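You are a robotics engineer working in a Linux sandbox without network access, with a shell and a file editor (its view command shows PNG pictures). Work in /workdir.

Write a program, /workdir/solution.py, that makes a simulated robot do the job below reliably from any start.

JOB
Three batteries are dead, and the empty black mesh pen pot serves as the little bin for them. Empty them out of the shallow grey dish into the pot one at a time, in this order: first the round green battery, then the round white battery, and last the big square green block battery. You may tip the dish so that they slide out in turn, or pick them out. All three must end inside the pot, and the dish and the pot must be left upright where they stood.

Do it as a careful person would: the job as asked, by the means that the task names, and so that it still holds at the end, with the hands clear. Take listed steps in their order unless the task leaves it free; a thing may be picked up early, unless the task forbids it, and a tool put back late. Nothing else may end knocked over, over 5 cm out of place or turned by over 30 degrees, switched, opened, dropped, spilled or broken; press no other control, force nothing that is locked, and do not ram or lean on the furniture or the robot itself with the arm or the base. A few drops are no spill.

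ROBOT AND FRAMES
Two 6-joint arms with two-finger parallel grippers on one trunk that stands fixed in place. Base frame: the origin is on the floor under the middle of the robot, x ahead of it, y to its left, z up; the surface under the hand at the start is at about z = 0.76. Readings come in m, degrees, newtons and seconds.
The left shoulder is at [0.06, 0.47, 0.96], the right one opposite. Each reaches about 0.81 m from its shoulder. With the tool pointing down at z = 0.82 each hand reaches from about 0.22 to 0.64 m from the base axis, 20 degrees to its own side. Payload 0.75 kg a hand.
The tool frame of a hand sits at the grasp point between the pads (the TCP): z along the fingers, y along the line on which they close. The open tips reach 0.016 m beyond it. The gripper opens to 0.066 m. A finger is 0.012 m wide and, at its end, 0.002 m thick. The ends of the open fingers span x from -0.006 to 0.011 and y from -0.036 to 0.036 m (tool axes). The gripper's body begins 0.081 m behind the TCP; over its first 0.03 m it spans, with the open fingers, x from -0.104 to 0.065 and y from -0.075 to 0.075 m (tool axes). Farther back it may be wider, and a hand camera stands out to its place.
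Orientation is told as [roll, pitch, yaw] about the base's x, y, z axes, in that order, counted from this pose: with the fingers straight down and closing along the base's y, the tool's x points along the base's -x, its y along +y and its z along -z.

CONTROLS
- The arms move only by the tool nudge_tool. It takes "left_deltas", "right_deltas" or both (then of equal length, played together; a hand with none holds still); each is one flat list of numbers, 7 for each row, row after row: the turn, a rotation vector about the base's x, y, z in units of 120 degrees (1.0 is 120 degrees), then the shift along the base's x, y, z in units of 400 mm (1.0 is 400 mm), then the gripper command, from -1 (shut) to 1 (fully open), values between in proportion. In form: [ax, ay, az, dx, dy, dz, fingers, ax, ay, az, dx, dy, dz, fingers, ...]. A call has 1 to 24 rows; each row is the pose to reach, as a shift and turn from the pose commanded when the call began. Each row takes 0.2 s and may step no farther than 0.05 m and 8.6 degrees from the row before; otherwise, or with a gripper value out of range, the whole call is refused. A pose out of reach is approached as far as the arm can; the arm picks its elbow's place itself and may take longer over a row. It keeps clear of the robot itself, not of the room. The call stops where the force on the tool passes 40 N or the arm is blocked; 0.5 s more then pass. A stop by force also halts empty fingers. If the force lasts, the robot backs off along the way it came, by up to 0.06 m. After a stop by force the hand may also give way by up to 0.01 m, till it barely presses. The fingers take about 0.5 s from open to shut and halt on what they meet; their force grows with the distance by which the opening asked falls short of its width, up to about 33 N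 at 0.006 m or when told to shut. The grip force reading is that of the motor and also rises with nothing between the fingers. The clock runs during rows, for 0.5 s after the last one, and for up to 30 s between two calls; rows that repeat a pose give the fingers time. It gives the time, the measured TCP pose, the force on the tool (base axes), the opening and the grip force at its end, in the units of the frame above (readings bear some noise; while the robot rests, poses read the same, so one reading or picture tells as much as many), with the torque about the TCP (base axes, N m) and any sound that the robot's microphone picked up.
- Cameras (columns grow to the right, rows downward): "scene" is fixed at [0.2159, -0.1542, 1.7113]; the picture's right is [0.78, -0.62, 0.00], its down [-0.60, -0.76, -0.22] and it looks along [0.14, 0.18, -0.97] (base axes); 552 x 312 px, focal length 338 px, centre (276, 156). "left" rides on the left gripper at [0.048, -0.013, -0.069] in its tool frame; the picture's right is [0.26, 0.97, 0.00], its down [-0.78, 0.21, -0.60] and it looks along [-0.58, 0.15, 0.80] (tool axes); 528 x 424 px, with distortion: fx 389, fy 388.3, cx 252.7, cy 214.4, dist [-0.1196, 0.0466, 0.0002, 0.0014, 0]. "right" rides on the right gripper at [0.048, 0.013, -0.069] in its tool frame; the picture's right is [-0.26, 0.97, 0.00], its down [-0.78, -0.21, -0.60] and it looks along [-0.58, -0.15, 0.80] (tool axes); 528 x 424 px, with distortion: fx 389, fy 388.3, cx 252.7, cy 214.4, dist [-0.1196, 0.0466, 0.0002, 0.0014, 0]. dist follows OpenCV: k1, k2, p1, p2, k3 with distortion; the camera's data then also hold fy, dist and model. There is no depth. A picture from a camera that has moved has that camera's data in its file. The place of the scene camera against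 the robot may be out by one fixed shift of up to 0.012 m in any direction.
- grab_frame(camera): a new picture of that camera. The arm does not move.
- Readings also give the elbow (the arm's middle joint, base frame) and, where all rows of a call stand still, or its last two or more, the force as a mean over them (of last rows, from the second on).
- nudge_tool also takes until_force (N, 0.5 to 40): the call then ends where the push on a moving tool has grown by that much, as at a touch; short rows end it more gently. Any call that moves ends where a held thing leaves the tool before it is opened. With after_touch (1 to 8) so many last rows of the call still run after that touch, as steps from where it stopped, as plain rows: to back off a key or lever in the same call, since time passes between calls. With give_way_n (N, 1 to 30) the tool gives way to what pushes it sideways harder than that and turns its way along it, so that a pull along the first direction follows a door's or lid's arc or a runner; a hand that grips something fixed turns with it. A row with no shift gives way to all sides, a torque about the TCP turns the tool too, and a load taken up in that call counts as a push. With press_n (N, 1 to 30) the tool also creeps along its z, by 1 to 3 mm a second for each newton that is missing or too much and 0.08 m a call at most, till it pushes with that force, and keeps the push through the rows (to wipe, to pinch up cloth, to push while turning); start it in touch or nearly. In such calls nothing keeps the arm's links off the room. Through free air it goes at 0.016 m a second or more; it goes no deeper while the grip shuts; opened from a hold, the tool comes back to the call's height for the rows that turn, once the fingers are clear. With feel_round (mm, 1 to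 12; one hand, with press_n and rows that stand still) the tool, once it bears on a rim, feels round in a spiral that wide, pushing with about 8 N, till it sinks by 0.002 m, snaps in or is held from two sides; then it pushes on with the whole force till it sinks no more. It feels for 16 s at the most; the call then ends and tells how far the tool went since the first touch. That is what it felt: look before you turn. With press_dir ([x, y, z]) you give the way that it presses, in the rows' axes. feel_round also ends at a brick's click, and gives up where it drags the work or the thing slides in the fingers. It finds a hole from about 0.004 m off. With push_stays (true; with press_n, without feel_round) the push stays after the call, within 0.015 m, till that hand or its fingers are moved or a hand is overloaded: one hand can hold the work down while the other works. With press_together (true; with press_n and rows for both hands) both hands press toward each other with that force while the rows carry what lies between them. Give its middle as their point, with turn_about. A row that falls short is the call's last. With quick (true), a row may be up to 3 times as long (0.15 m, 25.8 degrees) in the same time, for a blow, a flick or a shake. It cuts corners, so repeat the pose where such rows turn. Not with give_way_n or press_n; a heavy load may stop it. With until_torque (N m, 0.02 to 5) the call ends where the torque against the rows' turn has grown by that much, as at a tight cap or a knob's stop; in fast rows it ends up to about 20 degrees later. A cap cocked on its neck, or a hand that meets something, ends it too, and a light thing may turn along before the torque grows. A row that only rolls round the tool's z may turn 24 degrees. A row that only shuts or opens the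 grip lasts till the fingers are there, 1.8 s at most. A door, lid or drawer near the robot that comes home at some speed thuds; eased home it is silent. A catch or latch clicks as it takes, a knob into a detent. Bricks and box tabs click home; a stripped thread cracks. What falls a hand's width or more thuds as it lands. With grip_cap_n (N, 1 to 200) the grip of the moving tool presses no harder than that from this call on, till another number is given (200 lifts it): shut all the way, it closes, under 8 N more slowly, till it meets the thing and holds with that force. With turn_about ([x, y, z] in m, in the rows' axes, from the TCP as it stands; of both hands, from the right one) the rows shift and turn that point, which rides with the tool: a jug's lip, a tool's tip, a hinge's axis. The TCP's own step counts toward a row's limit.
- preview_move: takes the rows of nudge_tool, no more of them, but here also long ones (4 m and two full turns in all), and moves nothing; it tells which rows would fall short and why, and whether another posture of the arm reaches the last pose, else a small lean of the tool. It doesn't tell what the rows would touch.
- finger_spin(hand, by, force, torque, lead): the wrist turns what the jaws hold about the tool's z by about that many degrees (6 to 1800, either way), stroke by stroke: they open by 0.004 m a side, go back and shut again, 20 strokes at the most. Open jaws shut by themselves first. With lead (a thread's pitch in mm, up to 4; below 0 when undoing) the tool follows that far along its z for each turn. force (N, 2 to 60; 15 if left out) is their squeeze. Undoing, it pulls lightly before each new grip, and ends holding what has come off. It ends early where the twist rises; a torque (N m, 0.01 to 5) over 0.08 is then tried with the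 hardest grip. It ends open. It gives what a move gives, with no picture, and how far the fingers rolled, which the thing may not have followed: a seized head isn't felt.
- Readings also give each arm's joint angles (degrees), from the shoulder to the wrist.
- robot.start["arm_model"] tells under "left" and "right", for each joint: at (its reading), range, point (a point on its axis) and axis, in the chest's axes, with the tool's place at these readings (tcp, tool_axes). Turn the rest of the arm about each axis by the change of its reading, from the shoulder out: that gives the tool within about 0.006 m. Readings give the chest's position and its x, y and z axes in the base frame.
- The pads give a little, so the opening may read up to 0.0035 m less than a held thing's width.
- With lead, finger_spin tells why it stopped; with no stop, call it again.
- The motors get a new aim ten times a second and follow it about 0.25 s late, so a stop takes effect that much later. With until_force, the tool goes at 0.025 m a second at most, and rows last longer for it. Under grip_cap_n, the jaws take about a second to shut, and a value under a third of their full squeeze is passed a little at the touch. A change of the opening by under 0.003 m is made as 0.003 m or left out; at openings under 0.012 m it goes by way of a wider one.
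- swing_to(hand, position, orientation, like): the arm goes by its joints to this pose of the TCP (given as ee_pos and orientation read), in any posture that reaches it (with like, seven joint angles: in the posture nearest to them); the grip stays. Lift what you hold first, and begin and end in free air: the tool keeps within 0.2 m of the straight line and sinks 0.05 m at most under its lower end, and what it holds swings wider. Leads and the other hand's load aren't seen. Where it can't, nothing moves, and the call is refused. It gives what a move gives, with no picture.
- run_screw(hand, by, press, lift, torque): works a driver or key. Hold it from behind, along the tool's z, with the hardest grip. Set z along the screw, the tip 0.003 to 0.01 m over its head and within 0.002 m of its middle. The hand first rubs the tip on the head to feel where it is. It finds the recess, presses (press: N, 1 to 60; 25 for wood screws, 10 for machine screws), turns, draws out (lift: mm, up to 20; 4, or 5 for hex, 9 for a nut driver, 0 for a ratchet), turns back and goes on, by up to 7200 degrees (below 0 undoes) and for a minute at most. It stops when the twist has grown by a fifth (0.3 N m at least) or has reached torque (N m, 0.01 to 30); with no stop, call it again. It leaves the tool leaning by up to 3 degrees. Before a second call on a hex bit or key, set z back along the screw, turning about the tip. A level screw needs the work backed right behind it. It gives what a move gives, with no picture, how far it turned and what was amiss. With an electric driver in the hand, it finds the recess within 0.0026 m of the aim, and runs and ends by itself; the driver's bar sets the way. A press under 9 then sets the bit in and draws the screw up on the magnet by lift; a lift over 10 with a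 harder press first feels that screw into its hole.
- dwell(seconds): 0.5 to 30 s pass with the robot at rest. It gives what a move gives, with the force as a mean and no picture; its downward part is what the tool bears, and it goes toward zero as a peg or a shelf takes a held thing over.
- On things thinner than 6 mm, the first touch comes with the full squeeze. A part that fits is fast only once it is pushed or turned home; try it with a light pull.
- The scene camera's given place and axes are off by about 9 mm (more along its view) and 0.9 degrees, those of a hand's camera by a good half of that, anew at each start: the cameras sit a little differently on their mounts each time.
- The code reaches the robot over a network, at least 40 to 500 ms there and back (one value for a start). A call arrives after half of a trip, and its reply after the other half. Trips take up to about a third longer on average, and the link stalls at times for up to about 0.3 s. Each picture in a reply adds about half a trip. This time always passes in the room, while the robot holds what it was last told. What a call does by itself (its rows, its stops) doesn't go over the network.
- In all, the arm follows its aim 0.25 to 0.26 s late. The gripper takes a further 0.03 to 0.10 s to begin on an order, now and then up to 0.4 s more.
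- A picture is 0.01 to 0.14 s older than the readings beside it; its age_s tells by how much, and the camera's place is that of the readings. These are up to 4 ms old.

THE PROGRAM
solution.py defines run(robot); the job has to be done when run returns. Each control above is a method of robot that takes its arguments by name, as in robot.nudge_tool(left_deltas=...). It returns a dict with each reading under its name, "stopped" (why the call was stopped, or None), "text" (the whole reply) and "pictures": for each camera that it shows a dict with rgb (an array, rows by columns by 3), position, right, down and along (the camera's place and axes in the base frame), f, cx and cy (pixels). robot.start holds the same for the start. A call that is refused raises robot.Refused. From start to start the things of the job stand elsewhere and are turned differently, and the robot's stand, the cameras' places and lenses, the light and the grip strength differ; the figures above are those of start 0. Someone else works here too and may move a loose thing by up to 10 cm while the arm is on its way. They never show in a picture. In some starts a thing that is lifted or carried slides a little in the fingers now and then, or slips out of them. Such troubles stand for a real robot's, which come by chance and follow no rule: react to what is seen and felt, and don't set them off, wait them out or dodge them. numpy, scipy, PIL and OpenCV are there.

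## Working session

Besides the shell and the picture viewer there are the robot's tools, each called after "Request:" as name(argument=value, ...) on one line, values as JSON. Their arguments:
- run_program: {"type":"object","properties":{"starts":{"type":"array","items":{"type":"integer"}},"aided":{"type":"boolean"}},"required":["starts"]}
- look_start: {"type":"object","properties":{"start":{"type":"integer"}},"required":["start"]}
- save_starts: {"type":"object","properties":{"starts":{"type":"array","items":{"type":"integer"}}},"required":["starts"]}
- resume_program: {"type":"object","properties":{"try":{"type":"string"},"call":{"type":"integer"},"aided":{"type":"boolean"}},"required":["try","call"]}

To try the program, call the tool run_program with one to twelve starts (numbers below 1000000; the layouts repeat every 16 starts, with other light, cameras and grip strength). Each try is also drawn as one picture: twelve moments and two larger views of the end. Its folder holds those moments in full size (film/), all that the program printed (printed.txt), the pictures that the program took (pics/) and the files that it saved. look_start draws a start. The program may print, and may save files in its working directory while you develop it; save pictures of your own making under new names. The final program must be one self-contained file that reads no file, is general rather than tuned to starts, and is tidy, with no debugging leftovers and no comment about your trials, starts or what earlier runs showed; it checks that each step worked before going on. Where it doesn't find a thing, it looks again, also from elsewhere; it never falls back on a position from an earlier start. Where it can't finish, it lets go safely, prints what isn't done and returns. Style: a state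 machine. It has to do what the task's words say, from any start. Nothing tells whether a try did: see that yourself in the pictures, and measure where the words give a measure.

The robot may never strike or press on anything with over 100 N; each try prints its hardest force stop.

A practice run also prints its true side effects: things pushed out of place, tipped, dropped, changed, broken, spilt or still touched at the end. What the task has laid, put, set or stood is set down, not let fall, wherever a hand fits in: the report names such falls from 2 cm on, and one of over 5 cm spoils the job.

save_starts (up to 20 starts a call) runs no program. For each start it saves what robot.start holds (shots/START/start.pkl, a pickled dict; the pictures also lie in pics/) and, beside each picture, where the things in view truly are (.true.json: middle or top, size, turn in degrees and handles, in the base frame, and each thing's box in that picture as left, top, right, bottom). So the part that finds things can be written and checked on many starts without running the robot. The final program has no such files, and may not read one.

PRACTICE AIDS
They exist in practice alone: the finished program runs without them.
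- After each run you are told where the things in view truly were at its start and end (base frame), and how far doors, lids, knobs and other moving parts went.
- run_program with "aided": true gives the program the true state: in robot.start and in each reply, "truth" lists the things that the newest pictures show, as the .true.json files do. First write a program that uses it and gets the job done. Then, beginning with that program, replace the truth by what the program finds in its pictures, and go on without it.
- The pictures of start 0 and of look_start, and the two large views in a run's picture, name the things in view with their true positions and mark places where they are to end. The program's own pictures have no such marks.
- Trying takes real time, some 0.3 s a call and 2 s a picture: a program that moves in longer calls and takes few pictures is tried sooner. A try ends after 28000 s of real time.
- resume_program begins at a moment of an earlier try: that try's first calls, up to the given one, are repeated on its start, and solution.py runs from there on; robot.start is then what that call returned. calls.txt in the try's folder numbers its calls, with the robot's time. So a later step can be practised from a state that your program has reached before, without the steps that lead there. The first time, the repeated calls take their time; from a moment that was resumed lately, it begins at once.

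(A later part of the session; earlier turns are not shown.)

View /workdir/viz/scenes1.png

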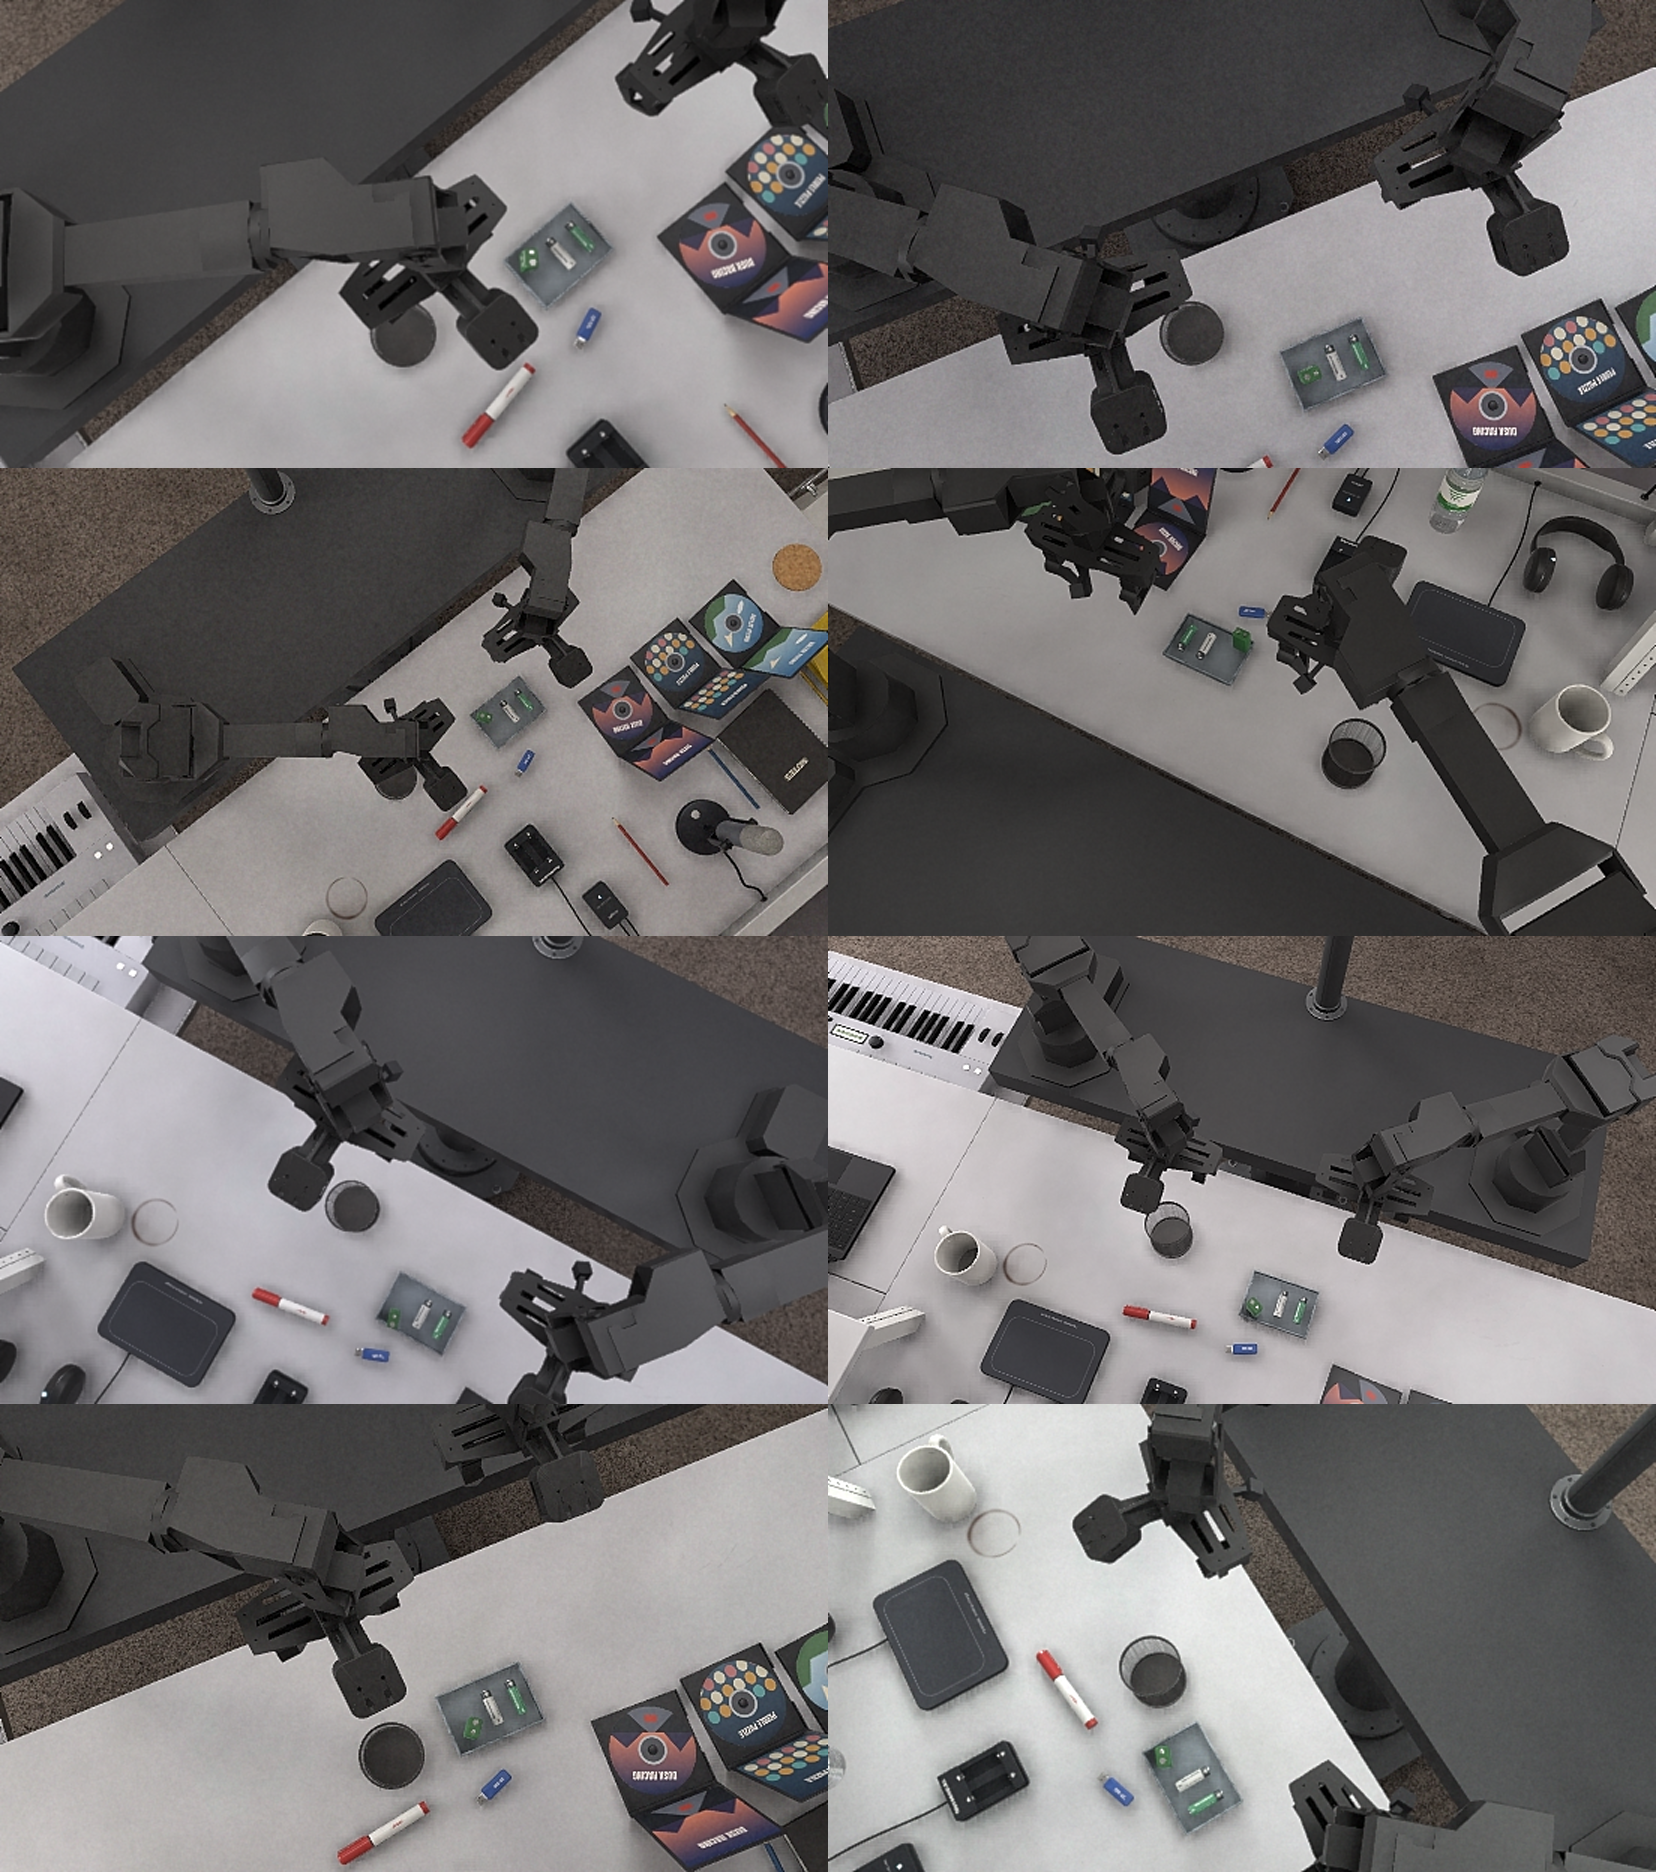

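```bash
cd /workdir; python3 -c "
import cv2, numpy as np
for c in ('left','right'):
    ims=[cv2.imread(f'shots/{i}/pics/000_{c}.png') for i in range(16)]
    m=np.vstack([np.hstack(ims[r*4:r*4+4]) for r in range(4)])
    cv2.imwrite(f'viz/{c}.png',m)
"
```

```text
(no output)
```

View /workdir/viz/left.png

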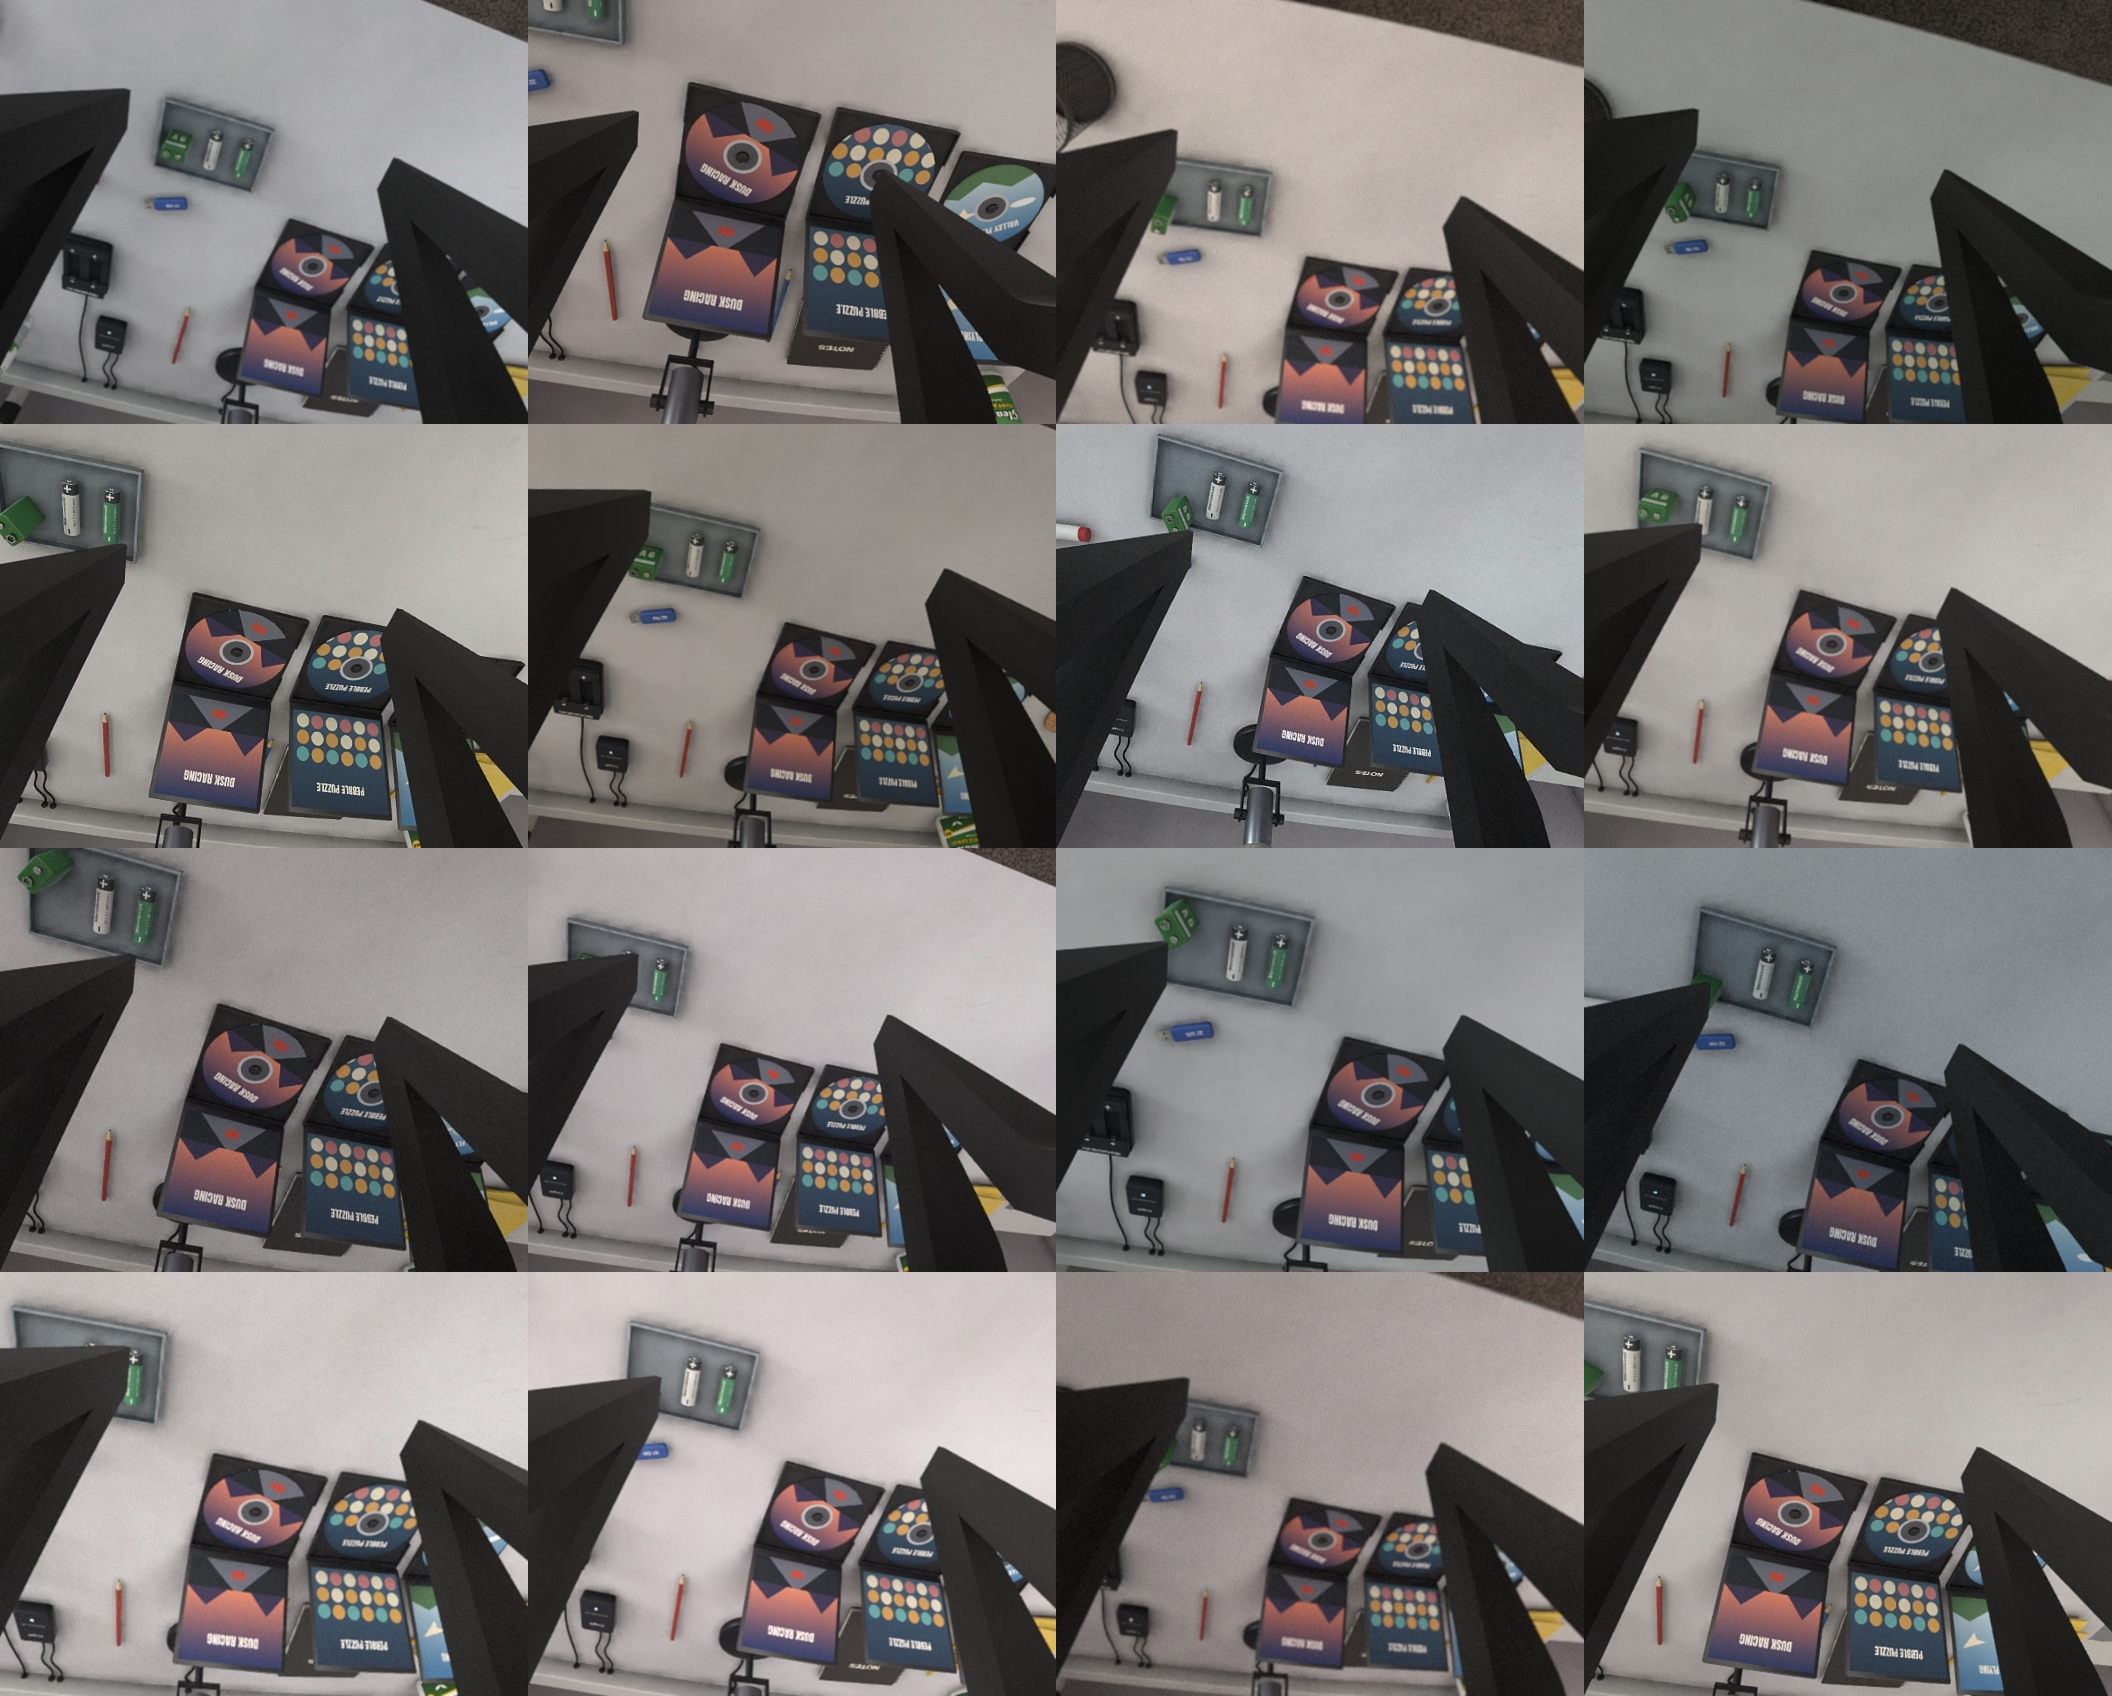

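```bash
cd /workdir; cat > chk1.py <<'E'
import pickle, numpy as np, cv2
from scipy.spatial.transform import Rotation as Rot
np.set_printoptions(precision=4,suppress=True,linewidth=160)
R0=np.diag([-1.,1,-1])
out=[]
for i in range(16):
    s=pickle.load(open(f'shots/{i}/start.pkl','rb'))
    c=s['pictures']['left']
    R=Rot.from_euler('xyz',s['left_orientation'],degrees=True).as_matrix()@R0
    p=np.array(s['left_ee_pos'])
    Rc=np.c_[c['right'],c['down'],c['along']]
    t=R.T@(c['position']-p); Rt=R.T@Rc
    print(i,t,Rt[:,2],Rt[:,0],c['f'],c['fy'],c['cx'],c['cy'],c['dist'],s['left_width'],s['left_orientation'])
    K=np.array([[c['f'],0,c['cx']],[0,c['fy'],c['cy']],[0,0,1]])
    P=np.array([[x,y,0.016] for x in(-0.006,0.006,0.011) for y in (-0.033,0.033)])
    uv,_=cv2.projectPoints((P-t)@Rt,np.zeros(3),np.zeros(3),K,c['dist'])
    im=cv2.cvtColor(c['rgb'],cv2.COLOR_RGB2BGR)
    im=(255*(im/255.)**0.5).astype(np.uint8)
    for u in uv[:,0]: cv2.circle(im,tuple(np.round(u).astype(int)),2,(0,0,255),-1)
    out.append(im)
cv2.imwrite('viz/tips.png',np.vstack([np.hstack(out[r*3:r*3+3]) for r in range(2)]))
E
python3 chk1.py
```

```text
0 [ 0.0485 -0.0135 -0.0698] [-0.5775  0.1523  0.802 ] [0.2554 0.9668 0.0004] 389.0 388.3 252.7 214.4 [-0.1196  0.0466  0.0002  0.0014  0.    ] 0.0661 [0.5, 0.3, 0.0]
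1 [ 0.0482 -0.012  -0.0695] [-0.5768  0.1531  0.8024] [ 0.2555  0.9669 -0.0009] 389.0 388.3 252.7 214.4 [-0.1196  0.0466  0.0002  0.0014  0.    ] 0.0659 [0.3, 0.6, -0.1]
2 [ 0.0487 -0.0127 -0.0696] [-0.5773  0.1501  0.8027] [0.2537 0.9673 0.0016] 389.0 388.3 252.7 214.4 [-0.1196  0.0466  0.0002  0.0014  0.    ] 0.066 [0.5, 0.3, 0.0]
3 [ 0.0489 -0.0134 -0.0697] [-0.575   0.1534  0.8036] [ 0.2559  0.9667 -0.0014] 389.0 388.3 252.7 214.4 [-0.1196  0.0466  0.0002  0.0014  0.    ] 0.0661 [0.4, 0.2, 0.0]
4 [ 0.0469 -0.0125 -0.0699] [-0.5762  0.1518  0.8031] [0.2568 0.9665 0.0016] 389.0 388.3 252.7 214.4 [-0.1196  0.0466  0.0002  0.0014  0.    ] 0.0659 [0.5, 0.5, -0.1]
5 [ 0.0483 -0.013  -0.0695] [-0.5773  0.153   0.802 ] [ 0.2553  0.9669 -0.0005] 389.0 388.3 252.7 214.4 [-0.1196  0.0466  0.0002  0.0014  0.    ] 0.066 [0.4, 0.3, -0.1]
6 [ 0.049  -0.0129 -0.07  ] [-0.5763  0.153   0.8028] [0.2581 0.9662 0.0012] 389.0 388.3 252.7 214.4 [-0.1196  0.0466  0.0002  0.0014  0.    ] 0.066 [0.6, 0.5, -0.1]
7 [ 0.0483 -0.0119 -0.0695] [-0.5754  0.1534  0.8034] [0.2577 0.9662 0.0001] 389.0 388.3 252.7 214.4 [-0.1196  0.0466  0.0002  0.0014  0.    ] 0.0659 [0.4, 0.4, -0.1]
8 [ 0.0469 -0.0125 -0.0697] [-0.5783  0.1528  0.8014] [0.2563 0.9666 0.0006] 389.0 388.3 252.7 214.4 [-0.1196  0.0466  0.0002  0.0014  0.    ] 0.066 [0.4, 0.6, -0.1]
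9 [ 0.0467 -0.0127 -0.0696] [-0.576   0.1514  0.8033] [0.2567 0.9665 0.0019] 389.0 388.3 252.7 214.4 [-0.1196  0.0466  0.0002  0.0014  0.    ] 0.0661 [0.5, 0.4, -0.1]
10 [ 0.047  -0.0123 -0.0695] [-0.5773  0.1525  0.8021] [0.2568 0.9665 0.0011] 389.0 388.3 252.7 214.4 [-0.1196  0.0466  0.0002  0.0014  0.    ] 0.066 [0.5, 0.3, -0.1]
11 [ 0.0476 -0.0119 -0.0697] [-0.5774  0.1526  0.802 ] [0.2556 0.9668 0.0003] 389.0 388.3 252.7 214.4 [-0.1196  0.0466  0.0002  0.0014  0.    ] 0.0661 [0.6, 0.3, -0.1]
12 [ 0.0479 -0.0135 -0.0698] [-0.5784  0.1539  0.8011] [0.2589 0.9659 0.0013] 389.0 388.3 252.7 214.4 [-0.1196  0.0466  0.0002  0.0014  0.    ] 0.066 [0.5, 0.5, -0.1]
13 [ 0.0488 -0.0131 -0.0699] [-0.5769  0.1514  0.8026] [0.2542 0.9671 0.0003] 389.0 388.3 252.7 214.4 [-0.1196  0.0466  0.0002  0.0014  0.    ] 0.066 [0.5, 0.4, 0.0]
14 [ 0.0472 -0.0129 -0.0695] [-0.5778  0.1529  0.8017] [ 0.2549  0.967  -0.0007] 389.0 388.3 252.7 214.4 [-0.1196  0.0466  0.0002  0.0014  0.    ] 0.066 [0.5, 0.3, 0.0]
15 [ 0.0471 -0.0125 -0.0697] [-0.5777  0.1529  0.8019] [0.256  0.9667 0.0001] 389.0 388.3 252.7 214.4 [-0.1196  0.0466  0.0002  0.0014  0.    ] 0.066 [0.4, 0.5, 0.0]
```

View /workdir/viz/tips.png

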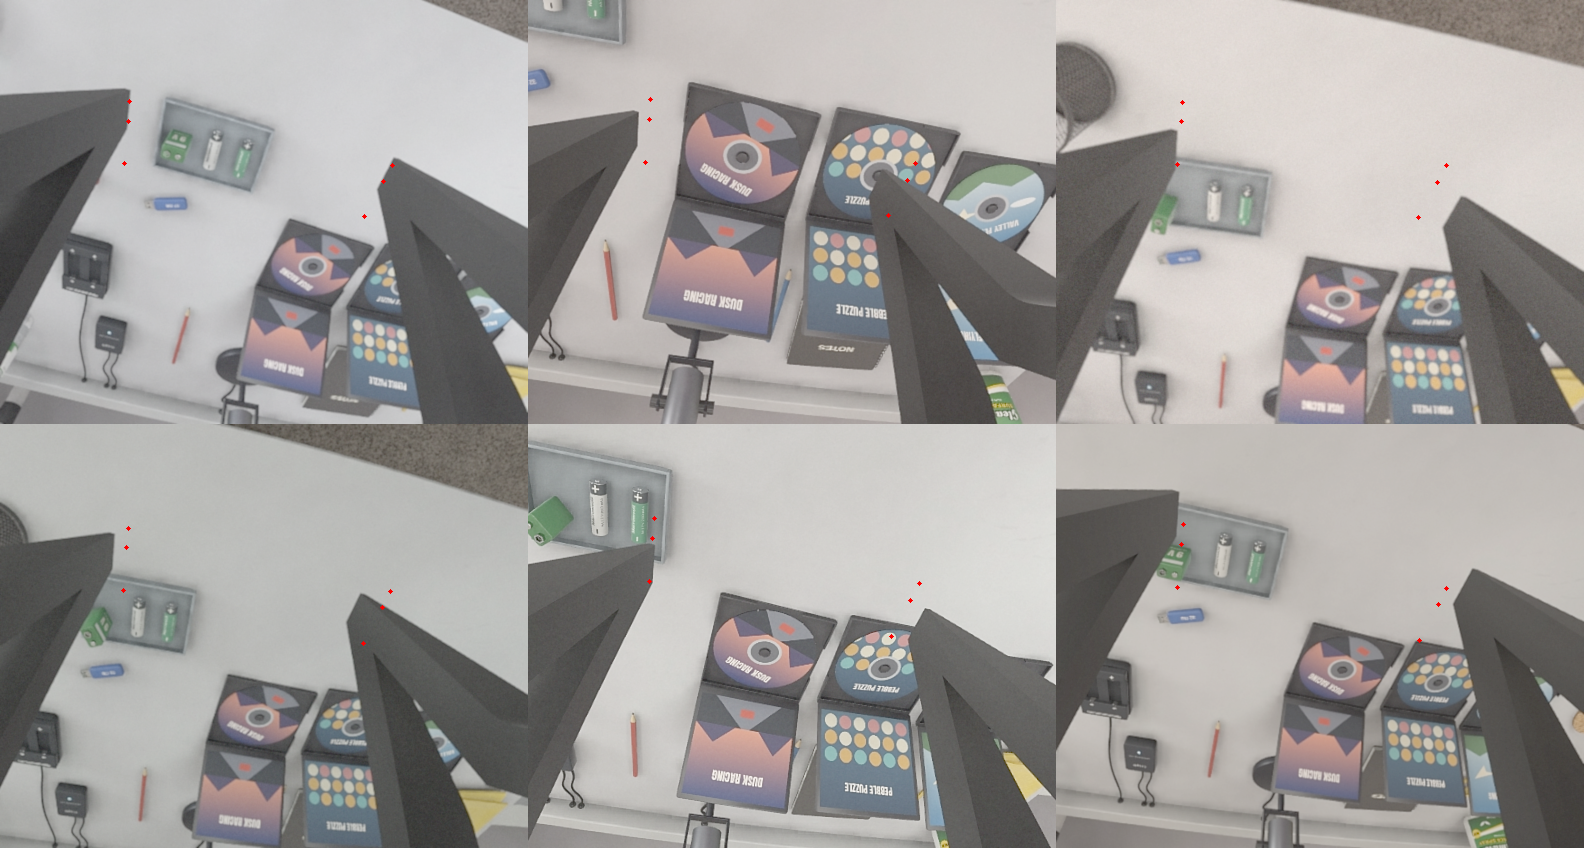

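```bash
cd /workdir; cat > solution.py <<'E'
import numpy as np, pickle, time
from scipy.spatial.transform import Rotation as Rot
np.set_printoptions(precision=4,suppress=True,linewidth=160)
R0=np.diag([-1.,1,-1])
LOG=[]
def ori(e): return Rot.from_euler('xyz',e,degrees=True).as_matrix()@R0
class Arm:
    def __init__(s,robot,side):
        s.r=robot; s.side=side; s.last=robot.start
        s.p=np.array(robot.start[side+'_ee_pos']); s.R=ori(robot.start[side+'_orientation']); s.g=1.0
    def rows(s,p,R,g,n=None,step=0.03):
        d=p-s.p; w=Rot.from_matrix(R@s.R.T).as_rotvec(degrees=True)
        n=n or int(max(1,np.ceil(np.linalg.norm(d)/step),np.ceil(np.linalg.norm(w)/7)))
        return [float(v) for k in range(1,n+1) for v in (*(w*k/n/120),*(d*k/n/0.4),g)]
    def go(s,p,R=None,g=None,n=None,tag='',**kw):
        p=np.array(p,float); R=s.R if R is None else R; g=s.g if g is None else g
        t=time.time()
        r=s.r.nudge_tool(**{s.side+'_deltas':s.rows(p,R,g,n)},**kw)
        s.p,s.R,s.g=p,R,g; s.last=r
        e=Rot.from_matrix(ori(r[s.side+'_orientation'])@R.T).as_rotvec(degrees=True)
        print(tag,s.side,'cmd',p,'err',(np.array(r[s.side+'_ee_pos'])-p)*1000,e,'F',r[s.side+'_wrist_force'],'w',r[s.side+'_width'],r[s.side+'_gripper_force'],r['stopped'],list(r.get('pictures',{})),r['clock'],round(time.time()-t,1))
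        LOG.append((tag,r)); return r
def run(robot):
    print([k for k in dir(robot) if not k.startswith('_')])
    T={t['name']:t for t in robot.start['truth']} if isinstance(robot.start['truth'],list) else robot.start['truth']
    print(T)
    L=Arm(robot,'left'); Rr=Arm(robot,'right')
    LOG.append(('start',robot.start))
    r=Rr.go([0.25,-0.3,1.1],R0,tag='park'); print(r['text']); print(r.keys())
    r=robot.grab_frame(camera='scene'); print(r['text']); print(r.keys()); LOG.append(('scene',r))
    d=np.array(T['battery dish']['centre']); pot=np.array(T['pen pot']['centre'])
    for z in (1.0,0.94,0.89):
        L.go([d[0]-0.04,d[1],z],R0,tag='over')
        LOG.append(('pic',robot.grab_frame(camera='left')))
    gb=np.array(T['green rechargeable battery']['centre'])
    for z,g in ((0.87,0.5),(0.85,0.0),(0.83,-0.5),(0.81,-1)):
        L.go([gb[0],gb[1],z],R0,g,n=4,tag='over')
        LOG.append(('pic',robot.grab_frame(camera='left')))
    L.go([gb[0],gb[1],0.95],R0,1,tag='up')
    sh=np.array([0.06,0.47]); u=pot[:2]-sh; u/=np.linalg.norm(u)
    for lean in (0,20,30,40):
        R=Rot.from_rotvec(np.array([u[1],-u[0],0])*lean,degrees=True).as_matrix()@R0
        print(R[:,2])
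        r=robot.preview_move(left_deltas=L.rows(np.r_[pot[:2],0.85],R,1,n=1)); print(lean,r['text'], r.keys())
    pickle.dump(LOG,open('log.pkl','wb'))
E
```

```text
(no output)
```

Request:
run_program(starts=[0], aided=true)

```text
start 0: the program ran to its end; ended at 23 s after 21 calls; force stops 0; side effects: none; picture: runs/002_start0/film.png
truly, at the start (base frame, m): green rechargeable battery middle [0.469, 0.19, 0.77], turned -90.0 degrees; pen pot middle [0.386, -0.158, 0.809], turned -106.0 degrees; white rechargeable battery middle [0.469, 0.153, 0.77], turned -90.0 degrees; block battery middle [0.47, 0.112, 0.787], turned -90.0 degrees; battery dish middle [0.47, 0.15, 0.766], turned -90.0 degrees; marker pen middle [0.565, -0.05, 0.769], turned -82.0 degrees; usb stick middle [0.57, 0.11, 0.764], turned -70.0 degrees
truly, at the end (base frame, m): green rechargeable battery middle [0.469, 0.19, 0.77], turned -90.0 degrees; pen pot middle [0.386, -0.158, 0.809], turned -106.0 degrees; white rechargeable battery middle [0.469, 0.153, 0.77], turned -90.0 degrees; block battery middle [0.47, 0.112, 0.787], turned -90.0 degrees; battery dish middle [0.47, 0.15, 0.766], turned -90.0 degrees; usb stick middle [0.57, 0.11, 0.764], turned -70.0 degrees; racing game disc middle [0.61, 0.335, 0.764], turned -113.0 degrees; racing game case middle [0.614, 0.335, 0.764], turned -93.0 degrees; racing game case lid middle [0.709, 0.33, 0.83], turned to 115.0 degrees (shut 0.0, open 115.0); marker pen middle [0.565, -0.05, 0.769], turned -82.0 degrees; battery charger middle [0.72, 0.01, 0.773], turned -90.0 degrees; red pencil middle [0.846, 0.18, 0.764], turned -90.0 degrees
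truly, parts that move: racing game case lid turns from 0 (shut) to 115 (open) degrees: 115 at the start, 115 to 115 on the way, 115 at the end; puzzle game case lid turns from 0 (shut) to 115 (open) degrees: 108 at the start, 108 to 108 on the way, 108 at the end
t position: [0.0, 0.0, 0.9599]
chest axes: [[1.0, 0.0, 0.0], [0.0, 1.0, 0.0], [0.0, 0.0, 1.0]]
dict_keys(['stopped', 'text', 'clock', 'left_ee_pos', 'left_orientation', 'left_wrist_force', 'left_wrist_torque', 'left_width', 'left_gripper_force', 'left_joint angles', 'left_elbow', 'right_ee_pos', 'right_orientation', 'right_wrist_force', 'right_wrist_torque', 'right_width', 'right_gripper_force', 'right_joint angles', 'right_elbow', "right joints allow a turn about the tool's z of", 'chest position', 'chest axes', 'truth', 'pictures'])
taken
dict_keys(['stopped', 'text', 'taken', 'truth', 'pictures'])
over left cmd [0.43 0.15 1.  ] err [-5.3  3.1  0.4] [ 0.1003  0.3999 -0.1003] F [-13.7, 10.8, -4.2] w 0.0661 0.0 None [] 5.3 1.7
over left cmd [0.43 0.15 0.94] err [-2.2  1.7  4.1] [-0.4003 -0.1993 -0.2007] F [1.2, -1.5, 4.9] w 0.0661 0.0 None [] 7.4 1.2
over left cmd [0.43 0.15 0.89] err [-1.6  2.2  4.6] [-0.4003 -0.1993 -0.2007] F [1.5, -2.9, 4.7] w 0.0661 0.1 None [] 9.4 1.1
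over left cmd [0.469 0.19  0.87 ] err [-4.4  2.4  2.2] [-0.2     0.0003 -0.2   ] F [-3.6, 3.0, 4.0] w 0.05 0.0 None [] 11.7 1.5
over left cmd [0.469 0.19  0.85 ] err [-2.4  1.9  4.7] [-0.4005 -0.2993 -0.201 ] F [2.2, -2.3, 5.3] w 0.0329 0.1 None [] 14.1 1.5
over left cmd [0.469 0.19  0.83 ] err [-2.5  1.9  4.7] [-0.6009 -0.4989 -0.2026] F [1.5, -1.0, 4.7] w 0.0171 0.0 None [] 16.6 1.6
over left cmd [0.469 0.19  0.81 ] err [-2.6  2.   4.5] [-0.5007 -0.3991 -0.2017] F [3.0, -1.3, 5.2] w 0.0 25.8 None [] 19.0 1.4
up left cmd [0.469 0.19  0.95 ] err [ -3.5   4.4 -19. ] [ 0.9027  1.5984 -0.2125] F [0.8, -0.4, -7.9] w 0.0658 0.0 None [] 21.4 1.8
[ 0.  0. -1.]
0 left hand would fall short: row 1 (row 1: the arm is stretched; short by 0.163 m and 0.0 degrees; no clear posture reaches the last pose from here) dict_keys(['stopped', 'text', 'left hand would fall short', 'truth', 'pictures'])
[ 0.1576 -0.3036 -0.9397]
20 left hand would fall short: row 1 (row 1: joint 2 at its end (1 is at the shoulder); short by 0.066 m and 3.0 degrees; no clear posture reaches the last pose from here; it does with the tool turned by [-21.0, -21.0, 3.0] degrees about the base axes) dict_keys(['stopped', 'text', 'left hand would fall short', 'truth', 'pictures'])
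[ 0.2304 -0.4438 -0.866 ]
30 every row is in reach dict_keys(['stopped', 'text', 'every row is in reach', 'truth', 'pictures'])
[ 0.2962 -0.5705 -0.766 ]
40 every row is in reach dict_keys(['stopped', 'text', 'every row is in reach', 'truth', 'pictures'])
```

```bash
cd /workdir; ls runs/002_start0 runs/002_start0/*/; head -c 3500 runs/002_start0/printed.txt | cut -c1-400; cat runs/002_start0/calls.txt | cut -c1-200 | head -8; python3 -c "
import cv2, numpy as np,glob
fs=sorted(glob.glob('runs/002_start0/pics/*.png')); print(fs)
ims=[cv2.imread(f) for f in fs if 'left' in f][-7:]
ims.append(ims[0]*0)
cv2.imwrite('viz/a.png',np.vstack([np.hstack(ims[r*4:r*4+4]) for r in range(2)]))
"
```

```text
runs/002_start0:
calls.txt
film
film.png
log.pkl
pics
printed.txt
solution.py

runs/002_start0/film/:
00_0s.png
01_0s.png
02_3s.png
03_3s.png
04_9s.png
05_9s.png
06_15s.png
07_15s.png
08_21s.png
09_21s.png
10_23s.png
11_23s.png

runs/002_start0/pics/:
000_left.json
000_left.png
000_right.json
000_right.png
000_scene.json
000_scene.png
002_scene.json
002_scene.png
004_left.json
004_left.png
006_left.json
006_left.png
009_left.json
009_left.png
011_left.json
011_left.png
013_left.json
013_left.png
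016_left.json
016_left.png
018_left.json
018_left.png
['Refused', 'start']
{'green rechargeable battery': {'name': 'green rechargeable battery', 'centre': [0.469, 0.19, 0.77], 'size': [0.014, 0.05, 0.014], 'yaw': -90.0, 'tilt': 0, 'foot_top_z': [0.763, 0.777]}, 'pen pot': {'name': 'pen pot', 'centre': [0.386, -0.158, 0.809], 'size': [0.08, 0.08, 0.098], 'yaw': -106.0, 'tilt': 0, 'foot_top_z': [0.76, 0.858]}, 'white rechargeable battery': {'name': 'white rechargeable batt
park right cmd [ 0.25 -0.3   1.1 ] err [0.9 2.5 6.4] [ 0.2     0.1    -0.0002] F [8.0, 8.0, 6.0] w 0.0661 0.0 None [] 2.5 2.0
clock: 2.5
left_ee_pos: [0.3055, 0.1799, 1.1183]
left_orientation: [0.5, 0.2, 0.0]
left_wrist_force: [-2.6, 4.3, -3.8]
left_wrist_torque: [-0.32, -0.19, -0.06]
left_width: 0.0661
left_gripper_force: 0.1
left_joint angles: [49.9, 5.7, 0.0, 71.6, -0.2, 103.2, 49.8]
left_elbow: [0.118, 0.402, 1.2531]
right_ee_pos: [0.2509, -0.2975, 1.1064]
right_orientation: [0.2, 0.1, 0.0]
right_wrist_force: [8.0, 8.0, 6.0]
right_wrist_torque: [0.17, -0.29, -0.07]
right_width: 0.0661
right_gripper_force: 0.0
right_joint angles: [41.9, -18.8, 0.0, 100.5, 0.3, 98.1, 41.9]
right_elbow: [0.0301, -0.4971, 1.263]
right joints allow a turn about the tool's z of: [130.0, -210.0]
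chest position: [0.0, 0.0, 0.9599]
chest axes: [[1.0, 0.0, 0.0], [0.0, 1.0, 0.0], [0.0, 0.0, 1.0]]
dict_keys(['stopped', 'text', 'clock', 'left_ee_pos', 'left_orientation', 'left_wrist_force', 'left_wrist_torque', 'left_width', 'left_gripper_force', 'left_joint angles', 'left_elbow', 'right_ee_pos', 'right_orientation', 'right_wrist_force', 'right_wrist_torque', 'right_width', 'right_gripper_force', 'right_joint angles', 'right_elbow', "right joints allow a turn about the tool's z of", 'chest p
taken
dict_keys(['stopped', 'text', 'taken', 'truth', 'pictures'])
over left cmd [0.43 0.15 1.  ] err [-5.3  3.1  0.4] [ 0.1003  0.3999 -0.1003] F [-13.7, 10.8, -4.2] w 0.0661 0.0 None [] 5.3 1.7
over left cmd [0.43 0.15 0.94] err [-2.2  1.7  4.1] [-0.4003 -0.1993 -0.2007] F [1.2, -1.5, 4.9] w 0.0661 0.0 None [] 7.4 1.2
over left cmd [0.43 0.15 0.89] err [-1.6  2.2  4.6] [-0.4003 -0.1993 -0.2007] F [1.5, -2.9, 4.7] w 0.0661 0.1 None [] 9.4 1.1
over left cmd [0.469 0.19  0.87 ] err [-4.4  2.4  2.2] [-0.2     0.0003 -0.2   ] F [-3.6, 3.0, 4.0] w 0.05 0.0 None [] 11.7 1.5
over left cmd [0.469 0.19  0.85 ] err [-2.4  1.9  4.7] [-0.4005 -0.2993 -0.201 ] F [2.2, -2.3, 5.3] w 0.0329 0.1 None [] 14.1 1.5
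over left cmd [0.469 0.19  0.83 ] err [-2.5  1.9  4.7] [-0.6009 -0.4989 -0.2026] F [1.5, -1.0, 4.7] w 0.0171 0.0 None [] 16.6 1.6
over left cmd [0.469 0.19  0.81 ] err [-2.6  2.   4.5] [-0.5007 -0.3991 -0.2017] F [3.0, -1.3, 5.2] w 0.0 25.8 None [] 19.0 1.4
up left cmd [0.469 0.19  0.95 ] er
1 2.5 s nudge_tool
2 3.0 s grab_frame
3 5.3 s nudge_tool
4 5.7 s grab_frame
5 7.4 s nudge_tool
6 7.8 s grab_frame
7 9.4 s nudge_tool
8 9.8 s grab_frame
['runs/002_start0/pics/000_left.png', 'runs/002_start0/pics/000_right.png', 'runs/002_start0/pics/000_scene.png', 'runs/002_start0/pics/002_scene.png', 'runs/002_start0/pics/004_left.png', 'runs/002_start0/pics/006_left.png', 'runs/002_start0/pics/009_left.png', 'runs/002_start0/pics/011_left.png', 'runs/002_start0/pics/013_left.png', 'runs/002_start0/pics/016_left.png', 'runs/002_start0/pics/018_left.png']
```

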